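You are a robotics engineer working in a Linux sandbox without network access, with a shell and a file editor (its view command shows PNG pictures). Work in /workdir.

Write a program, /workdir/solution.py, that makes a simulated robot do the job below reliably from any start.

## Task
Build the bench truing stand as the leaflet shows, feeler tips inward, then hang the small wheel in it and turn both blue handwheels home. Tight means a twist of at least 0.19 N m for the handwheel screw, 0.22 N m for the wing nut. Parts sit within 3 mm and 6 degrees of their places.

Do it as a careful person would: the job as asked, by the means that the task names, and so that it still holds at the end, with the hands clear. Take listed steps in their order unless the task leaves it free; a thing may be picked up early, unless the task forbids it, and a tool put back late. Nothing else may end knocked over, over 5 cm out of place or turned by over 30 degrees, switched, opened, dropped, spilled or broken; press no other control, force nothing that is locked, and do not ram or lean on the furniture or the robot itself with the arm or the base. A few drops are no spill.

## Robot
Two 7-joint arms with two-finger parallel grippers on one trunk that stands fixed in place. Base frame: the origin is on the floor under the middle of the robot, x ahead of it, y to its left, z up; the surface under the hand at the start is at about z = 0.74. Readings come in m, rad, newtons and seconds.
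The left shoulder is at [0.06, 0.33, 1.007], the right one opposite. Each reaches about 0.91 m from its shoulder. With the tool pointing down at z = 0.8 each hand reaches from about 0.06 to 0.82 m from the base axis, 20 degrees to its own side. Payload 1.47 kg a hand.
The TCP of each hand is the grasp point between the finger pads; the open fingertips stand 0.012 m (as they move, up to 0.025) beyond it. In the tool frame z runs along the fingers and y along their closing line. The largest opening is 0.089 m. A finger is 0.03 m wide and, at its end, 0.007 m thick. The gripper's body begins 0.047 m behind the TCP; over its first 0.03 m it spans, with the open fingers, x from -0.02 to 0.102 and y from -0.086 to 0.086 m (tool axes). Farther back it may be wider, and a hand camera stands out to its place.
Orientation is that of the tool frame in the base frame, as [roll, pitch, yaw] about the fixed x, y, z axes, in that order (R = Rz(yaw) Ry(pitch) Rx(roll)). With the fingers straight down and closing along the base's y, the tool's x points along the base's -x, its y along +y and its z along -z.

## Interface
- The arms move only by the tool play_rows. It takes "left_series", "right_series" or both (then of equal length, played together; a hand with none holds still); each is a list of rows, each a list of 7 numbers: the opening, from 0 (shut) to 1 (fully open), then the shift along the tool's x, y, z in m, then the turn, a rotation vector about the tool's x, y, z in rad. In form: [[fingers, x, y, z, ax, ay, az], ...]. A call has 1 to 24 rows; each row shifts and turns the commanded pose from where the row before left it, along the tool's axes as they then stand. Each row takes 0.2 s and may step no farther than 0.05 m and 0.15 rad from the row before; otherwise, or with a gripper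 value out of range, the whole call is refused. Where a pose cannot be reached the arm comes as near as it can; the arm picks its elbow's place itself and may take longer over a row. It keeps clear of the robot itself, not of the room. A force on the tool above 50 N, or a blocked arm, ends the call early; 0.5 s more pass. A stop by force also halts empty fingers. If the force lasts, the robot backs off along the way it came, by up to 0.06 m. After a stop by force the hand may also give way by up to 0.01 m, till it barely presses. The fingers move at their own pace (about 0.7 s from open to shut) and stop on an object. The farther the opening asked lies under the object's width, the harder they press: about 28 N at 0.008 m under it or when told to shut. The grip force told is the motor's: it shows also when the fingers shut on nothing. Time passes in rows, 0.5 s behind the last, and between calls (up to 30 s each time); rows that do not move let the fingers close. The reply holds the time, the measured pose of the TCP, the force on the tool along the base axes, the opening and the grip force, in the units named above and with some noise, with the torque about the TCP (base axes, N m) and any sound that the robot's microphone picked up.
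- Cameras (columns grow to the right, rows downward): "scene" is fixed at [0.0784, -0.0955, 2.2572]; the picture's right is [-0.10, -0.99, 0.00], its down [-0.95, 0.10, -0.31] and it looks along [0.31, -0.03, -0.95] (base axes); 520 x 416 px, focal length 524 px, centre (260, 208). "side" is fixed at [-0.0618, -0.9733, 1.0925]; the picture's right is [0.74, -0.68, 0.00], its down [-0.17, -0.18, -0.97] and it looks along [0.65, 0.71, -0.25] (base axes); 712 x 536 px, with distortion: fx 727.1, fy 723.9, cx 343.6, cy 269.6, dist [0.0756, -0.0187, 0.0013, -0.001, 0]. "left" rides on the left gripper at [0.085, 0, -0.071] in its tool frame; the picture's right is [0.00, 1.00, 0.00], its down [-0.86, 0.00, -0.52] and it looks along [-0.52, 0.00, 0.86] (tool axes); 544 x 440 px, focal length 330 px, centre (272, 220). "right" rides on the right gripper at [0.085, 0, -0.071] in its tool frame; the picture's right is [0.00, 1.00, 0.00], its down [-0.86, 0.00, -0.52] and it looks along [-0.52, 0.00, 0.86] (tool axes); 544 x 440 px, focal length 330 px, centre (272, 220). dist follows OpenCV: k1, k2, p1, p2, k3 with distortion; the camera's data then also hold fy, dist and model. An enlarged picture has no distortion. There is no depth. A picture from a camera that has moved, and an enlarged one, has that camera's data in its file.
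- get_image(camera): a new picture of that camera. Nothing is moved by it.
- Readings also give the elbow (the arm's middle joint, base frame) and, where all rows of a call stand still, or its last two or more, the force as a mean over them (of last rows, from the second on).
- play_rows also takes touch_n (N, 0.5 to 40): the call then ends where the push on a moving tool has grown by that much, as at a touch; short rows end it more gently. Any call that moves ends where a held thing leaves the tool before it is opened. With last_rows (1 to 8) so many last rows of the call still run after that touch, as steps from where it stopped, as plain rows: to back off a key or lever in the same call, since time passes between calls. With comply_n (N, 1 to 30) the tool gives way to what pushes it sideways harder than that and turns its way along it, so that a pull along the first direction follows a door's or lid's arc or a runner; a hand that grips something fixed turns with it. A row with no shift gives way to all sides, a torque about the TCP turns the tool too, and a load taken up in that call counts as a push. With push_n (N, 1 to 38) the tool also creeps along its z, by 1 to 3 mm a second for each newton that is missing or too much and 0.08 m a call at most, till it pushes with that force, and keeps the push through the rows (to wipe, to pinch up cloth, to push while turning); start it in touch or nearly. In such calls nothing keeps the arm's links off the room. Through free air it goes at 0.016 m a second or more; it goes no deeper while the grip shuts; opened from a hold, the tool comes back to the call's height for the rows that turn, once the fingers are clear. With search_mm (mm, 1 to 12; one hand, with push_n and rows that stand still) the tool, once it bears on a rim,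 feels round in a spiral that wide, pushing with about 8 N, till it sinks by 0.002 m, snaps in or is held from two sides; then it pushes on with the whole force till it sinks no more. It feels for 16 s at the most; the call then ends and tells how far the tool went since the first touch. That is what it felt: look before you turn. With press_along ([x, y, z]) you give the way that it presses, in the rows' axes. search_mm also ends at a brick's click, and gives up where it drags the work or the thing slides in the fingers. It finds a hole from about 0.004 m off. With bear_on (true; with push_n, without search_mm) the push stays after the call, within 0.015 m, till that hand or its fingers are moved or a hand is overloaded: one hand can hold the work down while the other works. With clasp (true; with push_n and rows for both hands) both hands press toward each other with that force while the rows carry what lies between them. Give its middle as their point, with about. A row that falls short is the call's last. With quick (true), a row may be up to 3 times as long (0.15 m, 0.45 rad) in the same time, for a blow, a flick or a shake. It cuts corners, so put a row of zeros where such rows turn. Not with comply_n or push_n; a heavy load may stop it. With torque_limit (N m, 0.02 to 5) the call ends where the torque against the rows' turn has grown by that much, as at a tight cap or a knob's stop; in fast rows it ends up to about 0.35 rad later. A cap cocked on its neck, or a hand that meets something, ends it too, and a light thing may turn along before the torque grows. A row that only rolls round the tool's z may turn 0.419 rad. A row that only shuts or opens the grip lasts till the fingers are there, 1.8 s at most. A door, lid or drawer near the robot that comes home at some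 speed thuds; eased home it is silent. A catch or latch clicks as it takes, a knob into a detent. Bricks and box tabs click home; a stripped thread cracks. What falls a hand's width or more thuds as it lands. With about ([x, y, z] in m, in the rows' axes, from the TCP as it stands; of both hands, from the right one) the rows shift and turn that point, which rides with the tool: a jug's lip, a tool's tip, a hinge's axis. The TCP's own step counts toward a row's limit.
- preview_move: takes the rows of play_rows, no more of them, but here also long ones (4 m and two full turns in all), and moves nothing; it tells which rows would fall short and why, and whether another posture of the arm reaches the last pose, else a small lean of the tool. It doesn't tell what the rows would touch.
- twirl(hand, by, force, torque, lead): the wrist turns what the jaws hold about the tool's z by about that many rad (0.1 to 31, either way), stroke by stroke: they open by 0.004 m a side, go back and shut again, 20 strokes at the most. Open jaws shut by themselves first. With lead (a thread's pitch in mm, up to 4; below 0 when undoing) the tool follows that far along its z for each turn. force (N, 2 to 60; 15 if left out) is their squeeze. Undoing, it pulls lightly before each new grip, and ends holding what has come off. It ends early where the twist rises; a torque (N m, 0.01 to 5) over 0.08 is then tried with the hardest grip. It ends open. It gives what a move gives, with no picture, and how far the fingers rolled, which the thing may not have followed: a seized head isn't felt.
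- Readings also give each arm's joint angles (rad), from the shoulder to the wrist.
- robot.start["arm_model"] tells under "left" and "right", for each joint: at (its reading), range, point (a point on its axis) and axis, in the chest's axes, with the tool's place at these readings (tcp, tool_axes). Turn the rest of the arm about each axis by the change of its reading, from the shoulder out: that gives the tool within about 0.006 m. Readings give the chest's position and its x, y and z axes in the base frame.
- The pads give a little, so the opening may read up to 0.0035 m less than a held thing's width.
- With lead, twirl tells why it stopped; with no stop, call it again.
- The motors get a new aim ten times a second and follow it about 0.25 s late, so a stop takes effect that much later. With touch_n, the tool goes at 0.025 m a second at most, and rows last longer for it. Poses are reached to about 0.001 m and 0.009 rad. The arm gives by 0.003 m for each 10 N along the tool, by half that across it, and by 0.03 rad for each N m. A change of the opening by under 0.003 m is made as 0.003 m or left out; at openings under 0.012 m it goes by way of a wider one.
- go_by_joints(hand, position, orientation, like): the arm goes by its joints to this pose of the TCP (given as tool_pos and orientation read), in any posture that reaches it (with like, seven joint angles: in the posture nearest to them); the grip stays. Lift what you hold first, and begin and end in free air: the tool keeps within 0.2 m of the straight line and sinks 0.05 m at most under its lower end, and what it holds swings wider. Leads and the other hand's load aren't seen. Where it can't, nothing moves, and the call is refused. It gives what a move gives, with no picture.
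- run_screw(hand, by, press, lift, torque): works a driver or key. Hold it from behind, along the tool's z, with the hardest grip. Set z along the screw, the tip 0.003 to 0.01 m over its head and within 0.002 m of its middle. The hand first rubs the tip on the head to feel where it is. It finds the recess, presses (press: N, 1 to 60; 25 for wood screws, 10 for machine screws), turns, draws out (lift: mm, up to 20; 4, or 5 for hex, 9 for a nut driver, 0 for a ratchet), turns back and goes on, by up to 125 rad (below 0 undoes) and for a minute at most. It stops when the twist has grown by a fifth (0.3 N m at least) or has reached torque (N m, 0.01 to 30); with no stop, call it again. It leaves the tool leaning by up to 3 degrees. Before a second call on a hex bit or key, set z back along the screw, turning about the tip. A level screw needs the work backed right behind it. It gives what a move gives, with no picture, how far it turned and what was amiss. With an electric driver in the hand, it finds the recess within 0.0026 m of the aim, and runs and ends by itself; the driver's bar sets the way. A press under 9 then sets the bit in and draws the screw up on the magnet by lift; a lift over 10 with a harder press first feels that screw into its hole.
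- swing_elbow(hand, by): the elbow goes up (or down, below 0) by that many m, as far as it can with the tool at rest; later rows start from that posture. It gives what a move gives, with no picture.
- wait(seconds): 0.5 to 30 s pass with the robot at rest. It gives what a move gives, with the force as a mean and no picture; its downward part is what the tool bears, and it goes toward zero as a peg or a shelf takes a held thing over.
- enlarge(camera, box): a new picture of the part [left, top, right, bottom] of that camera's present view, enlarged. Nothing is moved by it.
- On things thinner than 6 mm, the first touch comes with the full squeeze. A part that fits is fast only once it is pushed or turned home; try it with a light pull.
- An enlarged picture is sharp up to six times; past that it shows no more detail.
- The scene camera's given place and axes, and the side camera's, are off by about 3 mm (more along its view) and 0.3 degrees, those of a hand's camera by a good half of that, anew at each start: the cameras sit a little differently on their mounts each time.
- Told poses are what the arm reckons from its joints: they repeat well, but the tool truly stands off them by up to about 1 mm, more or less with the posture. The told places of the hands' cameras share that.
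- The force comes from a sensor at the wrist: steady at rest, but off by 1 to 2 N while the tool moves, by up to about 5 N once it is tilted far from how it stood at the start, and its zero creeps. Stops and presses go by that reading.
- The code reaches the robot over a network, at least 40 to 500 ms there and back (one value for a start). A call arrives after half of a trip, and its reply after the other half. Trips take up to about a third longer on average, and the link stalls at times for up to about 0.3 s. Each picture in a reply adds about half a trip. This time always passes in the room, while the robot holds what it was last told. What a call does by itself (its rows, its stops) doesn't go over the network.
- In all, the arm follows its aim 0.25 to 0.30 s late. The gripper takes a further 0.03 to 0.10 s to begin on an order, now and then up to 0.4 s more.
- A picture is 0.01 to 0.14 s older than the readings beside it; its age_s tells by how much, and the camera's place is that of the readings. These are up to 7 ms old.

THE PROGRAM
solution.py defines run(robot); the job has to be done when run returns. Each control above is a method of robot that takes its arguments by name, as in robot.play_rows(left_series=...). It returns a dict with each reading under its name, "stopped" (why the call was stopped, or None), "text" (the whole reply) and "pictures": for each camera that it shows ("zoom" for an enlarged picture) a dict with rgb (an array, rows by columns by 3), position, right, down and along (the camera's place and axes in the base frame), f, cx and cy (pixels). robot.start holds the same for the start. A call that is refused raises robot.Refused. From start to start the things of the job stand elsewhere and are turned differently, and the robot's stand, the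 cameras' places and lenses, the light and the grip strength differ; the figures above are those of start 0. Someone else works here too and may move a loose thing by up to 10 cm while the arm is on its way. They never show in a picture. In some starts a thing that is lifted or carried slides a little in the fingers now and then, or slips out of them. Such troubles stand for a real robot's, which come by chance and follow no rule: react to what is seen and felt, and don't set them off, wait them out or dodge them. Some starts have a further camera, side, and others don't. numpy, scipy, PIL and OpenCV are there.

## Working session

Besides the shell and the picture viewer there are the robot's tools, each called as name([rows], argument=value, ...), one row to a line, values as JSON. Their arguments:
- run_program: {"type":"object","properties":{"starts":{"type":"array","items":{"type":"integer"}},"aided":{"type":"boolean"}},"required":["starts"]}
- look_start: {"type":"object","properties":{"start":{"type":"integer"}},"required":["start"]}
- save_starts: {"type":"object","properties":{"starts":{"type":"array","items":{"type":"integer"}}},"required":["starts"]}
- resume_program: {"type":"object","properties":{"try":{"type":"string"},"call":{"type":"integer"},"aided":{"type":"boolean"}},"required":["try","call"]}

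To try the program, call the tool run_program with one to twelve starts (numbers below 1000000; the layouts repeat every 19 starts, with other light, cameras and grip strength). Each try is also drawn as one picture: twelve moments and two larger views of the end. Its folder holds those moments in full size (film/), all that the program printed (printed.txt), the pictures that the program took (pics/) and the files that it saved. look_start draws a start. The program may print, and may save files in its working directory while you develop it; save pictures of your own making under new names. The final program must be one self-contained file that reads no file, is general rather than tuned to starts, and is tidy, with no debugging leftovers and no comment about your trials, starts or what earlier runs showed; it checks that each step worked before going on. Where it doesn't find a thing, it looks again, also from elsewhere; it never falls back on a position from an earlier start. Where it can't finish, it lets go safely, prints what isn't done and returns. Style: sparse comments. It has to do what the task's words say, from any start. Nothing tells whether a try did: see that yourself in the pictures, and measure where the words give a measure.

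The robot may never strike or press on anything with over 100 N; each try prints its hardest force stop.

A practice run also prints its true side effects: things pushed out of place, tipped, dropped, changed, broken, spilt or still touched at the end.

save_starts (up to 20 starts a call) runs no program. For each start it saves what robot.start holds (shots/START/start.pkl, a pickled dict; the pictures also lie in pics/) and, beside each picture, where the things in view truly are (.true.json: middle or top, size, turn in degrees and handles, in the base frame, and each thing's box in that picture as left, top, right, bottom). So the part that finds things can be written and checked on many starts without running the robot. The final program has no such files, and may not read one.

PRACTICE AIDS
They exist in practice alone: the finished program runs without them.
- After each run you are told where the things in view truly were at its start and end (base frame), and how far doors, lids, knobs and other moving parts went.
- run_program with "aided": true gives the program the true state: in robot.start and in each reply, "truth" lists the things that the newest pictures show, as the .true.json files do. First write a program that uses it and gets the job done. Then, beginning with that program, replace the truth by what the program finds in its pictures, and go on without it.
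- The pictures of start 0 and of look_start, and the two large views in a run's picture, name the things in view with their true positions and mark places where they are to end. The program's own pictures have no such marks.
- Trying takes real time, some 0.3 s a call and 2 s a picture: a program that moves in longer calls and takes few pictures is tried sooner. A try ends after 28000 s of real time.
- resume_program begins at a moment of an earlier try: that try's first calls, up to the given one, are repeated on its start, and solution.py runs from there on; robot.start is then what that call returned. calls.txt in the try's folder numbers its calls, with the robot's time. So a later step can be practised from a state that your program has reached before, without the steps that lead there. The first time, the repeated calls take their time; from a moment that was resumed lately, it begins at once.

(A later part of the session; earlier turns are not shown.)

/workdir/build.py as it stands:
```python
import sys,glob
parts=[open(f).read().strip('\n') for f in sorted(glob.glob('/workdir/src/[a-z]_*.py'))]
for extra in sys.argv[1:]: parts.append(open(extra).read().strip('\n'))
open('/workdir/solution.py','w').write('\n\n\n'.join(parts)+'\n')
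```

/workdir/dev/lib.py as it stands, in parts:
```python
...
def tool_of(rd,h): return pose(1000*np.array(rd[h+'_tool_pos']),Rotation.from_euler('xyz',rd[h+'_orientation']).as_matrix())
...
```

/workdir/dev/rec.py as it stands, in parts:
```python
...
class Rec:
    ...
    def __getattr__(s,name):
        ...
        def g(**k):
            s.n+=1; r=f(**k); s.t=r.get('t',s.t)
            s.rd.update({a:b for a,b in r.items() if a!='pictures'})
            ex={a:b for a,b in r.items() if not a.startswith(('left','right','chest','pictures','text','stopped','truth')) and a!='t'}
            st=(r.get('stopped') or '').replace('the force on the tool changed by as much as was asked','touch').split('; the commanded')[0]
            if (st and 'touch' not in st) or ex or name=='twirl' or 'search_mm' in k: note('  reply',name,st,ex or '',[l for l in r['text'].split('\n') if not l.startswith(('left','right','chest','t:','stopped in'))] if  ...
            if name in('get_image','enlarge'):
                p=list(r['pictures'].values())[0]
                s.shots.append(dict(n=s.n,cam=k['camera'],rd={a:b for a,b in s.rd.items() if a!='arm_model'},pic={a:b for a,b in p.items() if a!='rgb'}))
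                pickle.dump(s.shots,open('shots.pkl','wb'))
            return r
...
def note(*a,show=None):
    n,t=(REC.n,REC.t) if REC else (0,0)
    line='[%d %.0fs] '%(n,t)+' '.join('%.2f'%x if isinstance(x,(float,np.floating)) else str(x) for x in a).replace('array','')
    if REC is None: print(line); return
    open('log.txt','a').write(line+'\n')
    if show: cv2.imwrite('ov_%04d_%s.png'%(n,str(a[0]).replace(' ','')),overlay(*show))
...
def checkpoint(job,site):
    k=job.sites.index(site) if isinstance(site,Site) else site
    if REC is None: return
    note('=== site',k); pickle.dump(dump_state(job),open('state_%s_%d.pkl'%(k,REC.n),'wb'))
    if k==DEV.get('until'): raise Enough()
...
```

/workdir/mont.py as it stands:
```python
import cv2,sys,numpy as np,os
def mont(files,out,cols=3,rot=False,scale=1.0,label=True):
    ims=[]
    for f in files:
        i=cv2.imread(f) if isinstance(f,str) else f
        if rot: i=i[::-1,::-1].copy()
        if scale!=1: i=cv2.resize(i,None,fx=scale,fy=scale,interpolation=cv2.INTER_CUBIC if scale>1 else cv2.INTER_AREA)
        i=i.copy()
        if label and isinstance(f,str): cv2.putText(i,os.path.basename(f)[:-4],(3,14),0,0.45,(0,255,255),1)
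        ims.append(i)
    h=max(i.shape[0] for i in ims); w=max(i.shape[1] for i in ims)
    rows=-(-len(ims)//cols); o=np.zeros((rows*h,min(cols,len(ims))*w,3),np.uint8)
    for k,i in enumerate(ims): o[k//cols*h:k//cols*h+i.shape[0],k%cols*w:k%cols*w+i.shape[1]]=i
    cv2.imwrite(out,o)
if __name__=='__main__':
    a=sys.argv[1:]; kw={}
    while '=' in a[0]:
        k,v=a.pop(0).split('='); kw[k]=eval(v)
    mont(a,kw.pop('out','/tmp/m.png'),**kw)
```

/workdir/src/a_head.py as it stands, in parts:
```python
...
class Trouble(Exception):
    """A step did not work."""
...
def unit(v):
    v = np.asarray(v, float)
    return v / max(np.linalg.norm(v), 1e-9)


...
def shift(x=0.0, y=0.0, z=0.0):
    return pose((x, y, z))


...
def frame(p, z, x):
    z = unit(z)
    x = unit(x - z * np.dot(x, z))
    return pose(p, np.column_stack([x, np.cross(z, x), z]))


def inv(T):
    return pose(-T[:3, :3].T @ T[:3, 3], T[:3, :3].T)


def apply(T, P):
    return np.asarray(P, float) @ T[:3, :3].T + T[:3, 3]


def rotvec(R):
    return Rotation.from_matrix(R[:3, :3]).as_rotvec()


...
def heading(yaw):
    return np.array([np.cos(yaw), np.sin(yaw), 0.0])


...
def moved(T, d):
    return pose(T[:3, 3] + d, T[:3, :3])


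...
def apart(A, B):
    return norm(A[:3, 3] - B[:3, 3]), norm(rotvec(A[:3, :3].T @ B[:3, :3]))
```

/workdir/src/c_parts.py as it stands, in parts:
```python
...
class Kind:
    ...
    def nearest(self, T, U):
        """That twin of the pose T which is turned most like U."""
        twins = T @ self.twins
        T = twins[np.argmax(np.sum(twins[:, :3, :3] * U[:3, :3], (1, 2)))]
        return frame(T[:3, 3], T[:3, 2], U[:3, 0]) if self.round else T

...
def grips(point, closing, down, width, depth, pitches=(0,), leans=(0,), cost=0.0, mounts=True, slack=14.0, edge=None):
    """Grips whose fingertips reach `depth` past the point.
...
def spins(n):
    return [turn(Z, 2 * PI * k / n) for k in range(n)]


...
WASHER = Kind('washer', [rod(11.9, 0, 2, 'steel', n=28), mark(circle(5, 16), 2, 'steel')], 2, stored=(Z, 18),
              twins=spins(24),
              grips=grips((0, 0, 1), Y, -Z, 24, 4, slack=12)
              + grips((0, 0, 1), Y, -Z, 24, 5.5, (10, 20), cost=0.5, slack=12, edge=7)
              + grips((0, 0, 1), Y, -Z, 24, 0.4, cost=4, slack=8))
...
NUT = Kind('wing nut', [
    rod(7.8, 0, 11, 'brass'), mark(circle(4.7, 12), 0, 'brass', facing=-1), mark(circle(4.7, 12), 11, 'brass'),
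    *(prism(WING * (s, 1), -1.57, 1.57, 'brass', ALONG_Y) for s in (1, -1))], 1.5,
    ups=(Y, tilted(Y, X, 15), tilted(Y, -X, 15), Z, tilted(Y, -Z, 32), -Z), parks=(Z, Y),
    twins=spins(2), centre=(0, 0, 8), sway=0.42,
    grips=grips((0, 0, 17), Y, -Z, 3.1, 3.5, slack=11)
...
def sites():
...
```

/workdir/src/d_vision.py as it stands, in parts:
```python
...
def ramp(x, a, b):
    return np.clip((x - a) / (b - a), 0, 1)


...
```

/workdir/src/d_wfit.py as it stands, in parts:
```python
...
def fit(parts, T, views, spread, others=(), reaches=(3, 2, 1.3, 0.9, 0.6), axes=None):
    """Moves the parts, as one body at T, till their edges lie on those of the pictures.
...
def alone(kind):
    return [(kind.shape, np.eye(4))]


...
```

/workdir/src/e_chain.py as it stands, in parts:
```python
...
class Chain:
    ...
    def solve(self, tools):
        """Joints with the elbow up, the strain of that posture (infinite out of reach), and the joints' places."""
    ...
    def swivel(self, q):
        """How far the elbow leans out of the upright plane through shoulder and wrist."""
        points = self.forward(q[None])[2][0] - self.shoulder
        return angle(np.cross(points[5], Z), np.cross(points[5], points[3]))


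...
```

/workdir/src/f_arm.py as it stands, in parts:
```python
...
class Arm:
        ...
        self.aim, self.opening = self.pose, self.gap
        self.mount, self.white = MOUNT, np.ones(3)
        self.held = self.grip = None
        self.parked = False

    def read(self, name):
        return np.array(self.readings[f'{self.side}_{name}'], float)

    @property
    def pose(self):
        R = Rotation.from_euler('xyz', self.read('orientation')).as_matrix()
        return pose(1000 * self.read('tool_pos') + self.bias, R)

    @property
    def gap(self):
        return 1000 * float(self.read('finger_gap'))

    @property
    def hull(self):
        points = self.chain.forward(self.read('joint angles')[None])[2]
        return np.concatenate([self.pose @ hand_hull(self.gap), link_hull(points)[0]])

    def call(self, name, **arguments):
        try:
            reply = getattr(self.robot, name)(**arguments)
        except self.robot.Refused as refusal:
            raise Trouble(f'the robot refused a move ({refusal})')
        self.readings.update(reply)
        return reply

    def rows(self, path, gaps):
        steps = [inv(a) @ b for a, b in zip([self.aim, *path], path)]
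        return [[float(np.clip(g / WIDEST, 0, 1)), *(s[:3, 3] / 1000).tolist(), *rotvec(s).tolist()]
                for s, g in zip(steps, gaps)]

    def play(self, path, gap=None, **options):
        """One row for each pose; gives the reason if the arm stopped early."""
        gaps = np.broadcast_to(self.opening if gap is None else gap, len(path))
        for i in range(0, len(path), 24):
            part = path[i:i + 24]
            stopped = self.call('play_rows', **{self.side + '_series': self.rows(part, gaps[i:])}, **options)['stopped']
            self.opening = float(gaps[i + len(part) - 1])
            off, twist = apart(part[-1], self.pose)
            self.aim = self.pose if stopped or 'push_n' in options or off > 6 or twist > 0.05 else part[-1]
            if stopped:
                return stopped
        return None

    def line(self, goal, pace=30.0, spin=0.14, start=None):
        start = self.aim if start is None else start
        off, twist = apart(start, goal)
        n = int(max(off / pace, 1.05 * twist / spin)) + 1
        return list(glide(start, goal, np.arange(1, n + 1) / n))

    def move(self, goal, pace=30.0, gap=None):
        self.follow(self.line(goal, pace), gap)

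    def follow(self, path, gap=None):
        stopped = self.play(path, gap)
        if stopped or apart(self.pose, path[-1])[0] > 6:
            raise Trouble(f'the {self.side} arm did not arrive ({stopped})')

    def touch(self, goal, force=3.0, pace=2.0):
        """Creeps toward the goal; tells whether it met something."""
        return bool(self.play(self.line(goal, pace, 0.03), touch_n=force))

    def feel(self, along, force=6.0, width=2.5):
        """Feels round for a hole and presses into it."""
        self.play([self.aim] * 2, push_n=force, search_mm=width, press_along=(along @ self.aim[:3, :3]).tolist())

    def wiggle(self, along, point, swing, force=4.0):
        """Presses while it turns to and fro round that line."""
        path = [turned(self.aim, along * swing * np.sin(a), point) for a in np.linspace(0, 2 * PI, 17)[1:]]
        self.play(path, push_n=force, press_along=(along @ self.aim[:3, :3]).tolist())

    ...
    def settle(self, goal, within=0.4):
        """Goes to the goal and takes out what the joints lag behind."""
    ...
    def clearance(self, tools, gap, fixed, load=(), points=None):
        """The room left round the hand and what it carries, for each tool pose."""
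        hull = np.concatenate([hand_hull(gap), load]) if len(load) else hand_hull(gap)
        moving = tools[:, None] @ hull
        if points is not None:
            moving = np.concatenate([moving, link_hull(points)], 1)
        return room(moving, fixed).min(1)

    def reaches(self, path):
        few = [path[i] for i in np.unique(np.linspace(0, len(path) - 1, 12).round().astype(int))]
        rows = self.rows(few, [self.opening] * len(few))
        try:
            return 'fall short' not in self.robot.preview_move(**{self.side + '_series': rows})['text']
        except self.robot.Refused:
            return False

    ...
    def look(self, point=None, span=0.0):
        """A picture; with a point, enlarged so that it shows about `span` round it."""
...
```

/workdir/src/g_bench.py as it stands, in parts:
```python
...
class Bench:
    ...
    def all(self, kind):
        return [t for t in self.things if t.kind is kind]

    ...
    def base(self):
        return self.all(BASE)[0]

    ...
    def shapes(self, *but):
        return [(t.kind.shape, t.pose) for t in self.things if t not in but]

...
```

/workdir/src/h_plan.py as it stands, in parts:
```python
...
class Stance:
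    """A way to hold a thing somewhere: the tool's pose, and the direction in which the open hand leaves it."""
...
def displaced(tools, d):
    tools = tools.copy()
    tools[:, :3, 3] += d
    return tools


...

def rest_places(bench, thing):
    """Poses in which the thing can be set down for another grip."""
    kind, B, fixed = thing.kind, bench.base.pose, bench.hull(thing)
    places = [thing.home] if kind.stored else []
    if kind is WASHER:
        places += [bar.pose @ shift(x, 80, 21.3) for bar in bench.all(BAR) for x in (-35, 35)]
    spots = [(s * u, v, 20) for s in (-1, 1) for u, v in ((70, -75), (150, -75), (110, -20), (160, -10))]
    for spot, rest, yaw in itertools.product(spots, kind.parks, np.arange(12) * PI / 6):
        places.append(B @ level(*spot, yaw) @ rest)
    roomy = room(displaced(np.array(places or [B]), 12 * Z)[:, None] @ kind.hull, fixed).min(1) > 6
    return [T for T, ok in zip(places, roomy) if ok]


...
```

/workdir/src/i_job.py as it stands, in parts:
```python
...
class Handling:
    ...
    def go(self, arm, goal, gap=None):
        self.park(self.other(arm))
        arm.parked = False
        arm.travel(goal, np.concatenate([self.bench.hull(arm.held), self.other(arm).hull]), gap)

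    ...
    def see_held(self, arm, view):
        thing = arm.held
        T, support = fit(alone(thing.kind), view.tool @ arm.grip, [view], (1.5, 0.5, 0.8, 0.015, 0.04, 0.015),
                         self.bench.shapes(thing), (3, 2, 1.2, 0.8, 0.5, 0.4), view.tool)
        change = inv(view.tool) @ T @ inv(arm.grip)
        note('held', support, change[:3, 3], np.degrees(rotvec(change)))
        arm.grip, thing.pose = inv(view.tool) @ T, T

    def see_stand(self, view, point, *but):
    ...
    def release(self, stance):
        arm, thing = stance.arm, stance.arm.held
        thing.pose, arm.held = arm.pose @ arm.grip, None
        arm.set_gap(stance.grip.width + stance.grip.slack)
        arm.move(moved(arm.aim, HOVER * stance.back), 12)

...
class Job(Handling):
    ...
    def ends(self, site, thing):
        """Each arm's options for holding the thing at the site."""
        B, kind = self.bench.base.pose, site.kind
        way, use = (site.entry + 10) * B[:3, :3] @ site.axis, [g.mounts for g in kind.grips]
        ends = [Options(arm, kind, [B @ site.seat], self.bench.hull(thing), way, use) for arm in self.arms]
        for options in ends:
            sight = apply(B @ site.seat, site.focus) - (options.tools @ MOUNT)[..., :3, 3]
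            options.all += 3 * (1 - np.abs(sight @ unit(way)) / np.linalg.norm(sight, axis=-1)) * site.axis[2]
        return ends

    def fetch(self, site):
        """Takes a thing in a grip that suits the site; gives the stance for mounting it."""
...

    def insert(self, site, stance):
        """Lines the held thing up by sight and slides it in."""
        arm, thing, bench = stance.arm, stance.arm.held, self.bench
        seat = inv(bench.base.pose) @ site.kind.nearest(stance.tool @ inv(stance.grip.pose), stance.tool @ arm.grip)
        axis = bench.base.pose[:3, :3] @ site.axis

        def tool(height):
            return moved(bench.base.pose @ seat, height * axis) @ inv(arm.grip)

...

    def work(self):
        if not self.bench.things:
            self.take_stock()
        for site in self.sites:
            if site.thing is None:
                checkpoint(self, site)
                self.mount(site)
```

View /workdir/runs/010_start11/film.png

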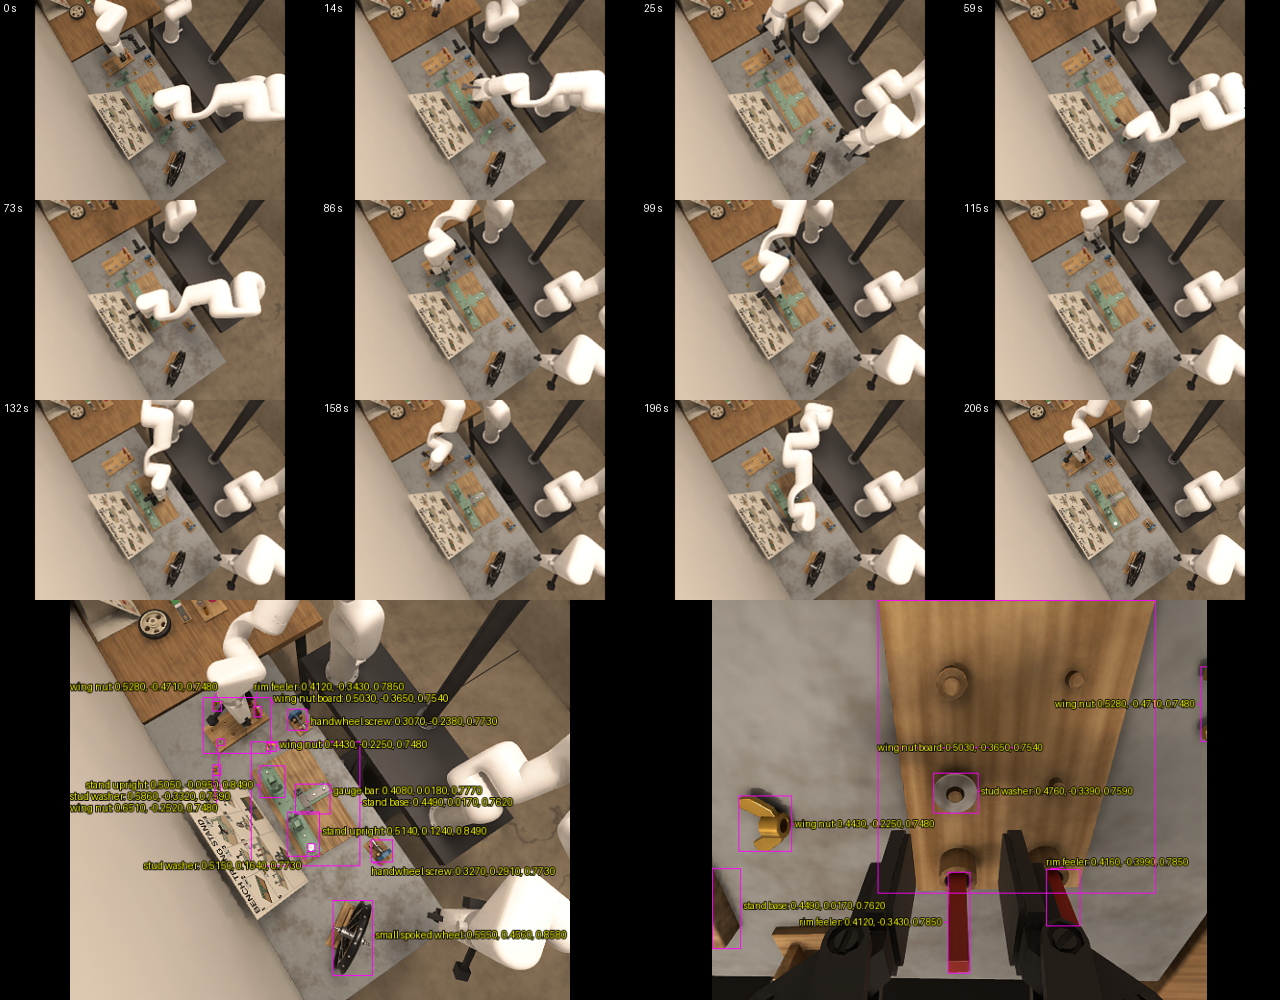

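```bash
cd /workdir && python3 - <<'E'
import re
p='src/f_arm.py'; s=open(p).read()
old=s[s.index("    def play(self, path"):s.index("    def line(self")]
new='''    def play(self, path, gap=None, **options):
        """One row for each pose; gives the reason if the arm stopped early."""
        gaps = np.broadcast_to(self.opening if gap is None else gap, len(path))
        for i in range(0, len(path), 24):
            part = path[i:i + 24]
            stopped = self.call('play_rows', **{self.side + '_series': self.rows(part, gaps[i:])}, **options)['stopped']
            self.opening = float(gaps[i + len(part) - 1])
            if not stopped and not options and apart(part[-1], self.pose)[0] > 3:
                note('late', (self.pose - part[-1])[:3, 3], self.readings['text'][:150].split('\\n')[0])
                self.call('wait', seconds=0.6)
                note('late', (self.pose - part[-1])[:3, 3])
            off, twist = apart(part[-1], self.pose)
            self.aim = self.pose if stopped or 'push_n' in options or off > 6 or twist > 0.05 else part[-1]
            if stopped:
                return stopped
        return None

'''
s=s.replace(old,new)
old=s[s.index("    def touch(self"):s.index("    def feel(self")]
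new='''    def touch(self, goal, force=3.0, pace=2.0):
        """Creeps toward the goal; tells whether it met something, twice at the same place."""
        for attempt in range(5):
            before = self.pose
            if not self.play(self.line(goal, pace, 0.03), touch_n=force):
                return False
            if attempt and apart(before, self.pose)[0] < 0.6:
                break
        return True

'''
s=s.replace(old,new)
s=s.replace('''    @property
    def hull(self):
        points''','''    @property
    def force(self):
        return self.read('wrist_force')

    @property
    def twist(self):
        return -float(self.read('moment') @ self.pose[:3, 2])

    @property
    def hull(self):
        points''')
open(p,'w').write(s)

p='src/h_plan.py'; s=open(p).read()
s=s.replace('''def rest_places(''','''class Spin:
    """The best roll from which one arm can turn a thing by half turns, on its way from `high` to `low`."""

    def __init__(self, arm, kind, high, low, fixed):
        self.arm, self.grips = arm, kind.grips
        grip, rolls = kind.grips[0], np.array(spins(36))
        self.tools = high @ grip.pose @ rolls
        Q, strain, points = arm.chain.solve(self.tools)
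        free = np.min([arm.clearance(displaced(self.tools, s * (low - high)[:3, 3]), grip.width + grip.slack, fixed,
                                     points=points) for s in (-1, 0, 1)], 0)
        strokes = (np.arange(36)[:, None] + np.arange(-1, 21)) % 36
        roll, free = np.abs(np.unwrap(Q[strokes, 6])).max(1), free[strokes].min(1)
        self.all = 2 * strain + ramp(roll, 1.8, 3) + 4 * ramp(free, 12, 1) ** 2
        self.all[(roll > arm.chain.limits[6, 1] - 0.05) | (free < 0.5)] = np.inf
        self.cost = np.array([[self.all.min() if g.mounts else np.inf for g in kind.grips]])

    def stance(self, _, g):
        tool = self.tools[self.all.argmin()]
        return Stance(self.arm, self.grips[g], tool, -tool[:3, 2])


def rest_places(''')
open(p,'w').write(s)

p='src/i_job.py'; s=open(p).read()
s=s.replace('''        B, kind = self.bench.base.pose, site.kind
        way, use''','''        B, kind = self.bench.base.pose, site.kind
        if kind is NUT:
            return [Spin(arm, kind, B @ site.seat, B @ site.seat @ shift(z=-12), self.bench.hull(thing))
                    for arm in self.arms]
        way, use''')
old=s[s.index("    def insert(self"):s.index("    def work(self")]
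new='''    def line_up(self, site, stance, height):
        """Brings the held thing before its site by sight; gives the tool's pose with the thing at its seat."""
        arm, bench = stance.arm, self.bench
        seat = inv(bench.base.pose) @ site.kind.nearest(stance.tool @ inv(stance.grip.pose), stance.tool @ arm.grip)
        axis = bench.base.pose[:3, :3] @ site.axis
        self.go(arm, moved(bench.base.pose @ seat, (height + 6.5) * axis) @ inv(arm.grip))
        point = apply(arm.pose @ arm.grip, site.focus)
        view = arm.look(point, site.span)
        self.see_held(arm, view)
        self.see_stand(view, point)
        tool = bench.base.pose @ seat @ inv(arm.grip)
        note('aim', (moved(tool, (height + 6.5) * axis) - arm.pose)[:3, 3], show=(view, bench.shapes()))
        arm.move(moved(tool, height * axis), 10)
        arm.settle(moved(tool, height * axis), 0.3)
        return tool

    def insert(self, site, stance):
        """Lines the held thing up and slides it in; gives its pose on the base."""
        arm, axis = stance.arm, self.bench.base.pose[:3, :3] @ site.axis

        def left():
            return np.dot((arm.pose - tool)[:3, 3], axis)

        for _ in range(4):
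            tool = self.line_up(site, stance, site.entry + 2.5)
            arm.touch(moved(tool, -1.5 * axis), 3, 1.5)
            note('in', left(), (arm.pose - tool)[:3, 3], arm.force)
            if left() > site.entry - 2:
                arm.feel(-axis)
                note('felt', left(), (arm.pose - tool)[:3, 3], arm.force)
            if 1.5 < left() < site.entry - 2:
                arm.wiggle(-axis, (tool @ arm.grip)[:3, 3], 0.04)
                arm.touch(moved(arm.aim, -(left() + 1.5) * axis), 3, 1.5)
                note('wiggled', left(), (arm.pose - tool)[:3, 3], arm.force)
            if left() < 1.5:
                return inv(self.bench.base.pose) @ tool @ arm.grip
            arm.move(moved(arm.aim, (site.entry + 6 - left()) * axis), 5)
        raise Trouble(f'the {site.kind.name} does not go in')

    def mount(self, site):
        stance = self.fetch(site)
        arm, thing = stance.arm, stance.arm.held
        seat = self.insert(site, stance)
        self.release(stance)
        thing.seat, site.thing = seat @ shift(0, 0, -6 * (site.kind is WASHER)), thing
        thing.pose = self.bench.base.pose @ thing.seat
        point = apply(thing.pose, site.focus) + 10 * Z
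        view = arm.look(point, site.span)
        self.see_stand(view, point)
        T, support = fit(alone(site.kind), thing.pose, [view], (3, 3, 3, 0.03, 0.03, 0.05), self.bench.shapes(thing))
        note('mounted', support, (inv(thing.pose) @ T)[:3, 3], np.degrees(rotvec(inv(thing.pose) @ T)), show=(view, self.bench.shapes()))

'''
s=s.replace(old,new)
open(p,'w').write(s)

p='dev/rec.py'; s=open(p).read()
s=s.replace("and a!='t'}","and a!='t' and name not in('preview_move','enlarge') and 'since the first' not in a}")
s=s.replace("note('  reply',name,st,ex or '',[l for l in r['text'].split('\\n') if not l.startswith(('left','right','chest','t:','stopped in'))] if name=='twirl' or 'search_mm' in k else '')","note('  reply',name,st[:140],ex or '',[l for l in r['text'].split('\\n') if not l.startswith(('left','right','chest','t:','stopped in'))] if name=='twirl' else '')")
open(p,'w').write(s)
E
cat > dev/x3.py <<'E'
for k in (4,5):
    checkpoint(job,job.sites[k]); job.mount(job.sites[k])
site=job.sites[6]; checkpoint(job,site)
stance=job.fetch(site); arm=stance.arm
checkpoint(job,'nutheld')
tool=job.line_up(site,stance,2.5)
checkpoint(job,'nutover')
met=arm.touch(moved(tool,-6*Z),2.5,1.0)
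note('nut touch',met,(arm.pose-tool)[:3,3],arm.force,arm.twist)
arm.look(apply(arm.pose@arm.grip,(0,0,0)),40)
E
echo '{"state":"010_start11/state_4_120.pkl","script":"x3.py"}' > dev/conf.json && python3 build.py dev/rec.py && python3 -c "import solution"
```

```text
(no output)
```

resume_program(try="010_start11", call=120)

```text
start 11: the program ran to its end; ended at 296 s after 76 calls; force stops 0; side effects: none; picture: runs/011_start11/film.png
truly, at the start (base frame, m): stand base middle [0.449, 0.017, 0.762], turned -92.0 degrees; stand upright middle [0.549, -0.217, 0.823], turned -4.0 degrees; stand upright middle [0.5, 0.27, 0.823], turned 21.0 degrees; stud washer middle [0.586, -0.332, 0.759], turned -86.0 degrees; stud washer middle [0.531, -0.336, 0.759], turned -86.0 degrees; stud washer middle [0.476, -0.339, 0.759], turned -86.0 degrees; gauge bar middle [0.318, -0.402, 0.751], turned -1.0 degrees; rim feeler middle [0.416, -0.399, 0.785], turned 4.0 degrees; rim feeler middle [0.412, -0.343, 0.785], turned 4.0 degrees; small spoked wheel middle [0.555, 0.456, 0.858], turned -148.0 degrees; wing nut middle [0.528, -0.471, 0.748], turned -157.0 degrees; wing nut middle [0.443, -0.225, 0.748], turned 179.0 degrees; wing nut middle [0.651, -0.252, 0.748], turned -116.0 degrees; handwheel screw middle [0.307, -0.238, 0.773], turned -169.0 degrees; handwheel screw middle [0.327, 0.291, 0.773], turned 14.0 degrees; wing nut board middle [0.503, -0.365, 0.754], turned -86.0 degrees
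truly, at the end (base frame, m): stand base middle [0.449, 0.017, 0.762], turned -92.0 degrees; stand upright middle [0.505, -0.095, 0.849], turned -99.0 degrees; stand upright middle [0.514, 0.124, 0.849], turned 95.0 degrees; stud washer middle [0.369, 0.019, 0.773], turned -42.0 degrees; stud washer middle [0.515, 0.164, 0.773], turned -61.0 degrees; stud washer middle [0.504, -0.135, 0.773], turned -31.0 degrees; gauge bar middle [0.408, 0.018, 0.777], turned -92.0 degrees; rim feeler middle [0.416, -0.399, 0.785], turned 4.0 degrees; rim feeler middle [0.412, -0.343, 0.785], turned 4.0 degrees; small spoked wheel middle [0.555, 0.456, 0.858], turned -148.0 degrees; wing nut middle [0.528, -0.471, 0.748], turned -157.0 degrees; wing nut middle [0.379, 0.168, 0.771], turned 118.0 degrees; wing nut middle [0.651, -0.252, 0.748], turned -116.0 degrees; handwheel screw middle [0.307, -0.238, 0.773], turned -169.0 degrees; handwheel screw middle [0.327, 0.291, 0.773], turned 14.0 degrees; screw cradle middle [0.327, 0.298, 0.758], turned 96.0 degrees
FAILED <run_path>.Trouble: the right arm finds no free way
```

```bash
cd /workdir && cut -c1-200 runs/011_start11/log.txt | grep -v '^ *[~^]*$' | head -90; ls runs/011_start11
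```

```text
[120 0s] resumed 198.80 199.00
[120 0s] === site 4
[120 0s] plan washer right 0 True
[122 206s] late [-5.34 -1.63 -1.45] t: 206.1
[123 207s] late [-5.54 -1.43 -1.35]
[124 207s] relocate washer 0.73 [-0.42 -0.02 -0.  ] [ 0.   -0.02  3.98]
[125 209s] late [-4.81 -1.28 -1.84] t: 209.1
[126 210s] late [-4.81 -1.38 -1.44]
[133 218s] gripped washer 24.10 22.5 [ 0.59  0.32 -0.04] [-0.3 -0.3 -0.1]
[137 223s] held 0.40 [-1.7  -0.13  0.27] [0.14 3.91 0.  ]
[137 223s] stand 0.28 [-1.55  0.18 -0.37] [-0.   -0.   -0.01]
[137 223s] aim [-0.78  0.68 -0.09]
[143 230s] in 7.09 [0.18 0.52 7.09] [-0.3 -0.1 -0.1]
[144 233s]   reply play_rows stopped in row 2 (right hand): it sank and bears again, or is held from two sides  
[144 233s] felt -1.61 [-0.02 -0.28 -1.61] [ 0.  -0.3  0.3]
[147 236s] stand 0.38 [-0.06 -0.19 -0.43] [0.01 0.   0.03]
[147 236s] mounted 0.57 [-0.1  -0.06  0.17] [ 0.17 -0.7   0.06]
[147 236s] === site 5
[147 236s] plan washer right 0 True
[150 239s] relocate washer 0.70 [-0.29 -1.49 -1.36] [2.71 1.02 0.81]
[159 249s] gripped washer 23.50 20.4 [-0.13 -0.2  -0.36] [-0.4 -0.2 -0.2]
[163 256s] held 0.59 [ 0.63 -0.18  0.01] [ 0.02 -1.4  -0.  ]
[163 256s] stand 0.64 [0.8  0.28 0.69] [ 0.01 -0.01 -0.43]
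[163 256s] aim [0.51 0.27 2.71]
[169 264s] in -1.21 [-0.21 -0.17 -1.21] [-0.4 -0.1 -0.1]
[172 267s] stand 0.72 [ 0.12  0.27 -0.16] [0.01 0.01 0.  ]
[172 267s] mounted 0.66 [-0.45 -0.02 -0.08] [-0.35  0.32 -0.01]
[172 267s] === site 6
[172 267s] plan wing nut right 3 False
[175 272s] relocate wing nut 0.56 [ 0.14 -0.03  0.13] [ 0.01 -0.51  0.01]
[180 279s] gripped wing nut 40.10 21.0 [-0.01 -0.23  0.31] [-0.5  0.2  0.2]
[184 286s] held 0.67 [-0.67 -0.1   0.88] [-0.05 -1.02  0.09]
[186 290s] set down False [-0.19  0.22 -0.24] [-0.2 -0.7  1.5]
[189 293s] relocate wing nut 0.70 [0.06 1.97 0.  ] [0.04 0.02 0.37]
[189 293s] plan wing nut right 0 True
[196 294s] Traceback (most recent call last):
  File "solution.py", line 1668, in run
    exec(open('/workdir/dev/'+DEV['script']).read(),globals()|dict(job=job)) if DEV.get('script') else job.work()
  File "<string>", line 4, in <module>
  File "solution.py", line 1539, in fetch
    if self.pick(thing, take):
  File "solution.py", line 1443, in pick
    self.go(arm, take.hover, grip.width + grip.slack)
  File "solution.py", line 1382, in go
    arm.travel(goal, np.concatenate([self.bench.hull(arm.held), self.other(arm).hull]), gap)
  File "solution.py", line 1056, in travel
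    raise Trouble(f'the {self.side} arm finds no free way')
<run_path>.Trouble: the right arm finds no free way
calls.txt
film
film.png
log.txt
ov_0124_relocate.png
ov_0137_aim.png
ov_0147_mounted.png
ov_0150_relocate.png
ov_0163_aim.png
ov_0172_mounted.png
ov_0175_relocate.png
ov_0186_setdown.png
ov_0189_relocate.png
pics
printed.txt
shots.pkl
solution.py
state_4_120.pkl
state_5_147.pkl
state_6_172.pkl
```

```bash
cd /workdir && python3 - <<'E'
p='src/f_arm.py'; s=open(p).read()
old=s[s.index("            if not stopped and not options and"):s.index("            if stopped:\n                return stopped")]
new='''            off, twist = apart(part[-1], self.pose)
            self.aim = self.pose if stopped or 'push_n' in options or off > 2 or twist > 0.03 else part[-1]
'''
s=s.replace(old,new)
old=s[s.index("    def follow(self"):s.index("    def touch(self")]
new='''    def follow(self, path, gap=None):
        """A long way is played in two calls, so that its drift is taken out before the end."""
        for part in (path[:-3], path[-3:]) if len(path) > 6 and apart(self.aim, path[-1])[0] > 150 else (path,):
            stopped = self.play(part, gap)
            if stopped or apart(self.pose, part[-1])[0] > 15:
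                raise Trouble(f'the {self.side} arm did not arrive ({stopped})')

'''
s=s.replace(old,new)
s=s.replace('''        steps = [inv(a) @ b for a, b in zip([self.aim, *path], path)]
''','''        steps = [inv(a) @ b for a, b in zip([self.aim, *path], path)]
''')
s=s.replace('''            part = path[i:i + 24]
''','''            part = path[i:i + 24]
            part = self.line(part[0], 48, 0.15)[:-1] + part if i == 0 and False else part
''') if False else s
open(p,'w').write(s)
p='dev/rec.py'; s=open(p).read()
s=s.replace("            if name in('get_image'","            if name=='preview_move' and 'fall short' in r['text']: note('  preview',r['text'][:300].replace('\\n',' '),np.array(s.rd[list(k)[0][:-7]+'_joint angles']))\n            if name in('get_image'")
open(p,'w').write(s)
E
cat > dev/x3.py <<'E'
site=job.sites[6]
stance=job.fetch(site); arm=stance.arm
checkpoint(job,'nutheld')
tool=job.line_up(site,stance,2.5)
checkpoint(job,'nutover')
met=arm.touch(moved(tool,-6*Z),2.5,1.0)
note('nut touch',met,(arm.pose-tool)[:3,3],arm.force,arm.twist)
arm.look(apply(arm.pose@arm.grip,(0,0,0)),40)
E
echo '{"state":"011_start11/state_6_172.pkl","script":"x3.py"}' > dev/conf.json && python3 build.py dev/rec.py && python3 -c "import solution"; cat > lg <<'E'
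#!/bin/bash
cut -c1-${2:-220} /workdir/runs/$1*/log.txt | grep -v '^ *[~^]*$' | grep -v '^    '
E
chmod +x lg
```

```text
(no output)
```

resume_program(try="011_start11", call=172)

```text
start 11: the program ran to its end; ended at 299 s after 26 calls; force stops 0; side effects: none; picture: runs/012_start11/film.png
truly, at the start (base frame, m): stand base middle [0.449, 0.017, 0.762], turned -92.0 degrees; stand upright middle [0.549, -0.217, 0.823], turned -4.0 degrees; stand upright middle [0.5, 0.27, 0.823], turned 21.0 degrees; stud washer middle [0.586, -0.332, 0.759], turned -86.0 degrees; stud washer middle [0.531, -0.336, 0.759], turned -86.0 degrees; stud washer middle [0.476, -0.339, 0.759], turned -86.0 degrees; gauge bar middle [0.318, -0.402, 0.751], turned -1.0 degrees; rim feeler middle [0.416, -0.399, 0.785], turned 4.0 degrees; rim feeler middle [0.412, -0.343, 0.785], turned 4.0 degrees; small spoked wheel middle [0.555, 0.456, 0.858], turned -148.0 degrees; wing nut middle [0.528, -0.471, 0.748], turned -157.0 degrees; wing nut middle [0.443, -0.225, 0.748], turned 179.0 degrees; wing nut middle [0.651, -0.252, 0.748], turned -116.0 degrees; handwheel screw middle [0.307, -0.238, 0.773], turned -169.0 degrees; handwheel screw middle [0.327, 0.291, 0.773], turned 14.0 degrees; wing nut board middle [0.503, -0.365, 0.754], turned -86.0 degrees
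truly, at the end (base frame, m): stand base middle [0.449, 0.017, 0.762], turned -92.0 degrees; stand upright middle [0.505, -0.095, 0.849], turned -99.0 degrees; stand upright middle [0.514, 0.124, 0.849], turned 95.0 degrees; stud washer middle [0.369, 0.019, 0.773], turned -42.0 degrees; stud washer middle [0.515, 0.164, 0.773], turned -61.0 degrees; stud washer middle [0.504, -0.135, 0.773], turned -31.0 degrees; gauge bar middle [0.408, 0.018, 0.777], turned -92.0 degrees; rim feeler middle [0.416, -0.399, 0.785], turned 4.0 degrees; rim feeler middle [0.412, -0.343, 0.785], turned 4.0 degrees; small spoked wheel middle [0.555, 0.456, 0.858], turned -148.0 degrees; wing nut middle [0.528, -0.471, 0.748], turned -157.0 degrees; wing nut middle [0.379, 0.169, 0.771], turned 117.0 degrees; wing nut middle [0.651, -0.252, 0.748], turned -116.0 degrees; handwheel screw middle [0.307, -0.238, 0.773], turned -169.0 degrees; handwheel screw middle [0.327, 0.291, 0.773], turned 14.0 degrees; screw cradle middle [0.327, 0.298, 0.758], turned 96.0 degrees
FAILED <run_path>.Trouble: the right arm finds no free way
```

```bash
cd /workdir && ./lg 012 420
```

```text
[172 0s] resumed 267.10 267.30
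[172 0s] plan wing nut right 3 False
[176 274s] relocate wing nut 0.55 [ 0.15 -0.03  0.39] [ 0.01 -0.43  0.01]
[179 279s] gripped wing nut 40.10 21.1 [ 0.63  0.41 -0.28] [-0.4 -0.1  0.1]
[184 286s] held 0.67 [-0.59 -0.13  1.03] [-0.6  -1.44  0.82]
[188 293s] set down True [ 0.04 -0.16 -0.36] [ 0.5 -0.5  0.6]
[191 296s] relocate wing nut 0.69 [0.43 1.81 0.02] [ 0.03  0.02 -0.78]
[191 296s] plan wing nut right 0 True
[193 297s]   preview right hand would fall short: row 11, 12 (row 11: joint 3, 5 at its end (1 is at the shoulder); short by 0.006 m and 0.157 rad; another posture of the arm reaches the last pose) [-1.46 -0.94  2.92  2.2   1.04 -1.11  0.08]
[194 297s]   preview right hand would fall short: row 11, 12 (row 11: joint 3, 5 at its end (1 is at the shoulder); short by 0.01 m and 0.297 rad; another posture of the arm reaches the last pose) [-1.46 -0.94  2.92  2.2   1.04 -1.11  0.08]
[195 297s]   preview right hand would fall short: row 10, 11, 12 (row 10: joint 3, 5 at its end (1 is at the shoulder); short by 0.007 m and 0.209 rad; another posture of the arm reaches the last pose) [-1.46 -0.94  2.92  2.2   1.04 -1.11  0.08]
[196 297s]   preview right hand would fall short: row 10, 11, 12 (row 10: joint 3, 5 at its end (1 is at the shoulder); short by 0.002 m and 0.122 rad; another posture of the arm reaches the last pose) [-1.46 -0.94  2.92  2.2   1.04 -1.11  0.08]
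[197 297s]   preview right hand would fall short: row 11, 12 (row 11: joint 3, 5 at its end (1 is at the shoulder); short by 0.01 m and 0.157 rad; another posture of the arm reaches the last pose) [-1.46 -0.94  2.92  2.2   1.04 -1.11  0.08]
[198 297s]   preview right hand would fall short: row 10, 11, 12 (row 10: joint 3, 5 at its end (1 is at the shoulder); short by 0.004 m and 0.105 rad; another posture of the arm reaches the last pose) [-1.46 -0.94  2.92  2.2   1.04 -1.11  0.08]
[198 297s] Traceback (most recent call last):
  File "solution.py", line 1667, in run
  File "<string>", line 2, in <module>
  File "solution.py", line 1537, in fetch
  File "solution.py", line 1441, in pick
  File "solution.py", line 1380, in go
  File "solution.py", line 1054, in travel
<run_path>.Trouble: the right arm finds no free way
```

```bash
cd /workdir && cat > /tmp/j.py <<'E'
exec(open('/workdir/dev/lib.py').read())
d=pickle.load(open('/workdir/shots/11/start.pkl','rb'))
class Rb: pass
rb=Rb(); rb.start=d
A={h:Arm(rb,h,d) for h in('left','right')}
print(A['right'].chain.limits.T)
for run in sys.argv[1:]:
    for s in pickle.load(open(glob.glob(f'/workdir/runs/{run}*/shots.pkl')[0],'rb')):
        h=s['cam']; q=np.array(s['rd'][h+'_joint angles']); T=tool_of(s['rd'],h)
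        print(run,s['n'],h[0],q,A[h].chain.solve(T[None])[0][0],'%.2f'%A[h].chain.swivel(q),T[:3,3].round())
E
python3 /tmp/j.py 009 010 011 | grep ' r \|^\['; cat motion.py | head -30
```

```text
[[-3.05 -2.02 -3.05 -0.05 -3.05 -1.66 -3.05]
009 5 r [-0.52 -0.9   0.02  2.57  0.1   0.95 -0.08] [-0.48 -0.9  -0.    2.57  0.07  0.95 -0.05] 0.04 [ 366. -480. 1098.]
009 17 r [-0.2  -0.51  0.43  2.39  0.18  0.58 -0.14] [ 0.27 -0.47  0.01  2.39 -0.22  0.58  0.16] 0.28 [ 518. -217. 1094.]
009 20 r [-0.14 -0.98  0.21  2.57  0.23  1.04 -0.2 ] [ 0.19 -0.95  0.    2.58 -0.06  1.02  0.05] 0.38 [ 379. -279. 1098.]
009 24 r [-0.17 -0.41 -0.07  2.37 -0.04  0.51  0.03] [-0.24 -0.41 -0.    2.37  0.02  0.51 -0.01] 0.03 [ 537. -444. 1094.]
009 51 r [ 0.24 -0.    0.02  2.13  0.    1.01 -1.26] [ 0.25 -0.   -0.    2.13 -0.    1.01 -1.25] 0.00 [ 507. -214.  941.]
009 61 r [ 0.42  0.2   0.14  1.86 -0.03  1.08  0.6 ] [ 0.56  0.2  -0.    1.86  0.    1.08  0.58] 0.03 [506. -52. 947.]
009 69 r [ 0.42  0.2   0.15  1.79 -0.02  1.16  0.6 ] [0.55 0.2  0.   1.79 0.01 1.15 0.58] 0.03 [510. -52. 968.]
009 72 r [-0.11 -0.32 -0.55  2.84  0.34  0.92  0.73] [-0.61 -0.27 -0.02  2.83  0.51  0.98  0.59] 0.17 [ 284. -393.  815.]
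009 86 r [ 0.76  0.31  0.12  2.17 -1.    0.54 -1.39] [ 0.93  0.31 -0.06  2.18 -0.93  0.49 -1.43] 0.04 [440.  52. 824.]
009 93 r [ 0.75  0.32  0.12  2.17 -1.    0.53 -1.39] [ 0.92  0.32 -0.07  2.18 -0.93  0.48 -1.43] 0.04 [442.  51. 822.]
009 100 r [ 0.74  0.32  0.12  2.17 -1.01  0.52 -1.39] [ 0.92  0.32 -0.07  2.18 -0.94  0.48 -1.43] 0.04 [443.  51. 823.]
009 107 r [ 0.74  0.32  0.13  2.17 -1.    0.53 -1.39] [ 0.92  0.32 -0.06  2.18 -0.93  0.49 -1.43] 0.04 [442.  51. 823.]
010 72 r [ 0.25 -0.45 -0.67  2.9  -0.45  0.67 -1.56] [-0.33 -0.38 -0.    2.91  0.    0.61 -1.89] 0.29 [ 320. -418.  814.]
010 85 r [ 0.53  0.27  0.29  2.18 -0.1   0.7   0.9 ] [0.81 0.26 0.   2.18 0.02 0.7  0.82] 0.08 [392.  19. 817.]
010 94 r [ 0.54  0.22  0.28  2.18 -0.11  0.74  0.94] [ 0.81  0.21 -0.    2.18 -0.02  0.74  0.87] 0.06 [393.  19. 840.]
010 97 r [ 0.13  0.17 -0.01  2.31 -0.57  0.65  1.77] [ 0.15  0.17 -0.03  2.31 -0.56  0.65  1.76] 0.00 [ 525. -318.  827.]
010 111 r [ 0.78  0.97  0.28  1.05 -0.6   1.29  1.99] [ 0.96  0.95 -0.04  1.07 -0.33  1.22  1.88] 0.23 [515. 164. 817.]
010 120 r [ 0.79  0.93  0.28  1.05 -0.52  1.3   1.94] [ 0.95  0.91 -0.03  1.07 -0.27  1.24  1.83] 0.22 [506. 173. 840.]
011 124 r [ 0.05  0.04 -0.07  2.44 -0.01  0.66 -0.06] [-0.02  0.04 -0.    2.44 -0.02  0.66 -0.06] 0.00 [ 471. -341.  828.]
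011 137 r [ 0.25  0.28  0.17  2.16 -0.07  0.7  -0.55] [ 0.41  0.28 -0.    2.16 -0.    0.7  -0.6 ] 0.05 [ 507. -134.  816.]
011 147 r [ 0.27  0.26  0.17  2.08 -0.1   0.86 -0.52] [ 0.43  0.25 -0.    2.08 -0.04  0.86 -0.56] 0.04 [ 506. -134.  846.]
011 150 r [-0.14  0.37  0.14  1.99 -0.06  0.79 -1.75] [-0.01  0.36  0.    1.99  0.01  0.79 -1.8 ] 0.05 [ 587. -332.  829.]
011 163 r [ 0.29  0.27  0.55  2.24 -0.22  0.69 -1.58] [ 0.84  0.23 -0.    2.24 -0.    0.68 -1.74] 0.14 [370.  18. 814.]
011 172 r [ 0.25  0.19  0.59  2.22 -0.12  0.76 -1.65] [ 0.83  0.16  0.    2.22  0.04  0.76 -1.77] 0.11 [370.  18. 846.]
011 175 r [-0.06  0.04  0.35  2.5  -0.02  0.6  -1.27] [ 0.29  0.04  0.    2.5   0.01  0.6  -1.28] 0.02 [ 442. -215.  813.]
011 184 r [-0.98 -1.2   2.31  2.23  0.9  -0.64  0.55] [ 1.83  0.61 -0.63  2.2  -2.17  0.74  3.  ] 0.88 [370. 163. 818.]
011 189 r [-1.07 -1.07  2.55  2.26  1.08 -0.84  0.33] [ 2.49  1.43 -1.    2.4   0.7  -0.45  1.05] 0.61 [328. 141. 802.]
import numpy as np, pickle, os
from scipy.spatial.transform import Rotation as Rot
def rpy(o): return Rot.from_euler('xyz',o).as_matrix()
def look_R(z, xhint):
    z=np.array(z,float); z/=np.linalg.norm(z); x=np.array(xhint,float); x-=z*(x@z); x/=np.linalg.norm(x)
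    return np.column_stack([x,np.cross(z,x),z])
class M:
    def __init__(s,robot): s.r=robot; s.last=robot.start; s.n=0
    def pose(s,h): return np.array(s.last[h+'_tool_pos']), rpy(s.last[h+'_orientation'])
    def go(s,h,p,R,g=1.0,**kw):
        p0,R0=s.pose(h); p=np.array(p,float)
        rv=Rot.from_matrix(R0.T@R).as_rotvec()
        n=max(1,int(np.ceil(max(np.linalg.norm(p-p0)/0.04,np.linalg.norm(rv)/0.14))))
        rows=[];Rc=R0
        for i in range(n):
            rows.append([g,*(Rc.T@(p-p0)/n),*(rv/n)]); Rc=Rc@Rot.from_rotvec(rv/n).as_matrix()
        for i in range(0,n,24):
            s.last=s.r.play_rows(**{h+'_series':[[float(v) for v in r] for r in rows[i:i+24]]},**kw)
        return s.last
    def save(s,name,rep):
        pickle.dump(rep,open(name+'.pkl','wb'))
def cam_pose(campos, target, xhint):
    """tool pose which puts the hand camera at campos looking at target; xhint ~ tool x direction"""
    a=np.array(target,float)-campos; a/=np.linalg.norm(a)
    x=np.array(xhint,float); x-=a*(x@a); x/=np.linalg.norm(x)   # picture up
    C=np.column_stack([np.cross(-x,a),-x,a])
    T=np.column_stack([[0,1,0],[-0.8553,0,-0.518],[-0.518,0,0.8553]])
    R=C@T.T
    u,_,v=np.linalg.svd(R); R=u@v
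    return np.array(campos)-R@[0.085,0,-0.071],R
```

```bash
cd /workdir && cat > dev/x4.py <<'E'
rng=np.random.default_rng(1); arm=job.arms[1]; left=job.arms[0]
left.move(frame((330,500,1110),-Z,unit((1,1,0)))) if False else None
left.call('go_by_joints',hand='left',position=[.33,.5,1.11],orientation=[3.14,0,0.8])
LOG=[]
for i in range(26):
    z=unit(np.r_[rng.normal(size=2)*0.8,-1]); g=frame((rng.uniform(330,540),rng.uniform(-520,0),rng.uniform(1060,1100)),z,heading(rng.uniform(-1.5,1.5)))
    if not np.isfinite(arm.chain.solve(g[None])[1][0]): continue
    rows=arm.line(g,40)
    if not arm.reaches(rows): continue
    for k in range(0,len(rows),5):
        q0=arm.read('joint angles'); T0=arm.pose; t0=arm.readings['t']
        arm.play(rows[k:k+5]); LOG.append((q0,T0,rows[k:k+5],arm.read('joint angles'),arm.pose,arm.readings['t']-t0))
pickle.dump((LOG,arm.chain.__dict__),open('ik.pkl','wb'))
E
echo '{"script":"x4.py"}' > dev/conf.json && python3 build.py dev/rec.py
```

```text
(no output)
```

run_program(starts=[11])

```text
start 11: the program ran to its end; ended at 123 s after 95 calls; force stops 0; side effects: none; picture: runs/013_start11/film.png
truly, at the start (base frame, m): stand base middle [0.449, 0.017, 0.762], turned -92.0 degrees; stand upright middle [0.549, -0.217, 0.823], turned -4.0 degrees; stand upright middle [0.5, 0.27, 0.823], turned 21.0 degrees; stud washer middle [0.586, -0.332, 0.759], turned -86.0 degrees; stud washer middle [0.531, -0.336, 0.759], turned -86.0 degrees; stud washer middle [0.476, -0.339, 0.759], turned -86.0 degrees; gauge bar middle [0.318, -0.402, 0.751], turned -1.0 degrees; rim feeler middle [0.416, -0.399, 0.785], turned 4.0 degrees; rim feeler middle [0.412, -0.343, 0.785], turned 4.0 degrees; small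 spoked wheel middle [0.555, 0.456, 0.858], turned -148.0 degrees; wing nut middle [0.528, -0.471, 0.748], turned -157.0 degrees; wing nut middle [0.443, -0.225, 0.748], turned 179.0 degrees; wing nut middle [0.651, -0.252, 0.748], turned -116.0 degrees; handwheel screw middle [0.307, -0.238, 0.773], turned -169.0 degrees; handwheel screw middle [0.327, 0.291, 0.773], turned 14.0 degrees; wing nut board middle [0.503, -0.365, 0.754], turned -86.0 degrees
truly, at the end (base frame, m): stand base middle [0.449, 0.017, 0.762], turned -92.0 degrees; stand upright middle [0.549, -0.217, 0.823], turned -4.0 degrees; stand upright middle [0.5, 0.27, 0.823], turned 21.0 degrees; stud washer middle [0.586, -0.332, 0.759], turned -86.0 degrees; stud washer middle [0.531, -0.336, 0.759], turned -86.0 degrees; stud washer middle [0.476, -0.339, 0.759], turned -86.0 degrees; gauge bar middle [0.318, -0.402, 0.751], turned -1.0 degrees; rim feeler middle [0.416, -0.399, 0.785], turned 4.0 degrees; rim feeler middle [0.412, -0.343, 0.785], turned 4.0 degrees; small spoked wheel middle [0.555, 0.456, 0.858], turned -148.0 degrees; wing nut middle [0.528, -0.471, 0.748], turned -157.0 degrees; wing nut middle [0.443, -0.225, 0.748], turned 179.0 degrees; wing nut middle [0.651, -0.252, 0.748], turned -116.0 degrees; handwheel screw middle [0.307, -0.238, 0.773], turned -169.0 degrees; handwheel screw middle [0.327, 0.291, 0.773], turned 14.0 degrees; screw cradle middle [0.306, -0.245, 0.758], turned -87.0 degrees
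```

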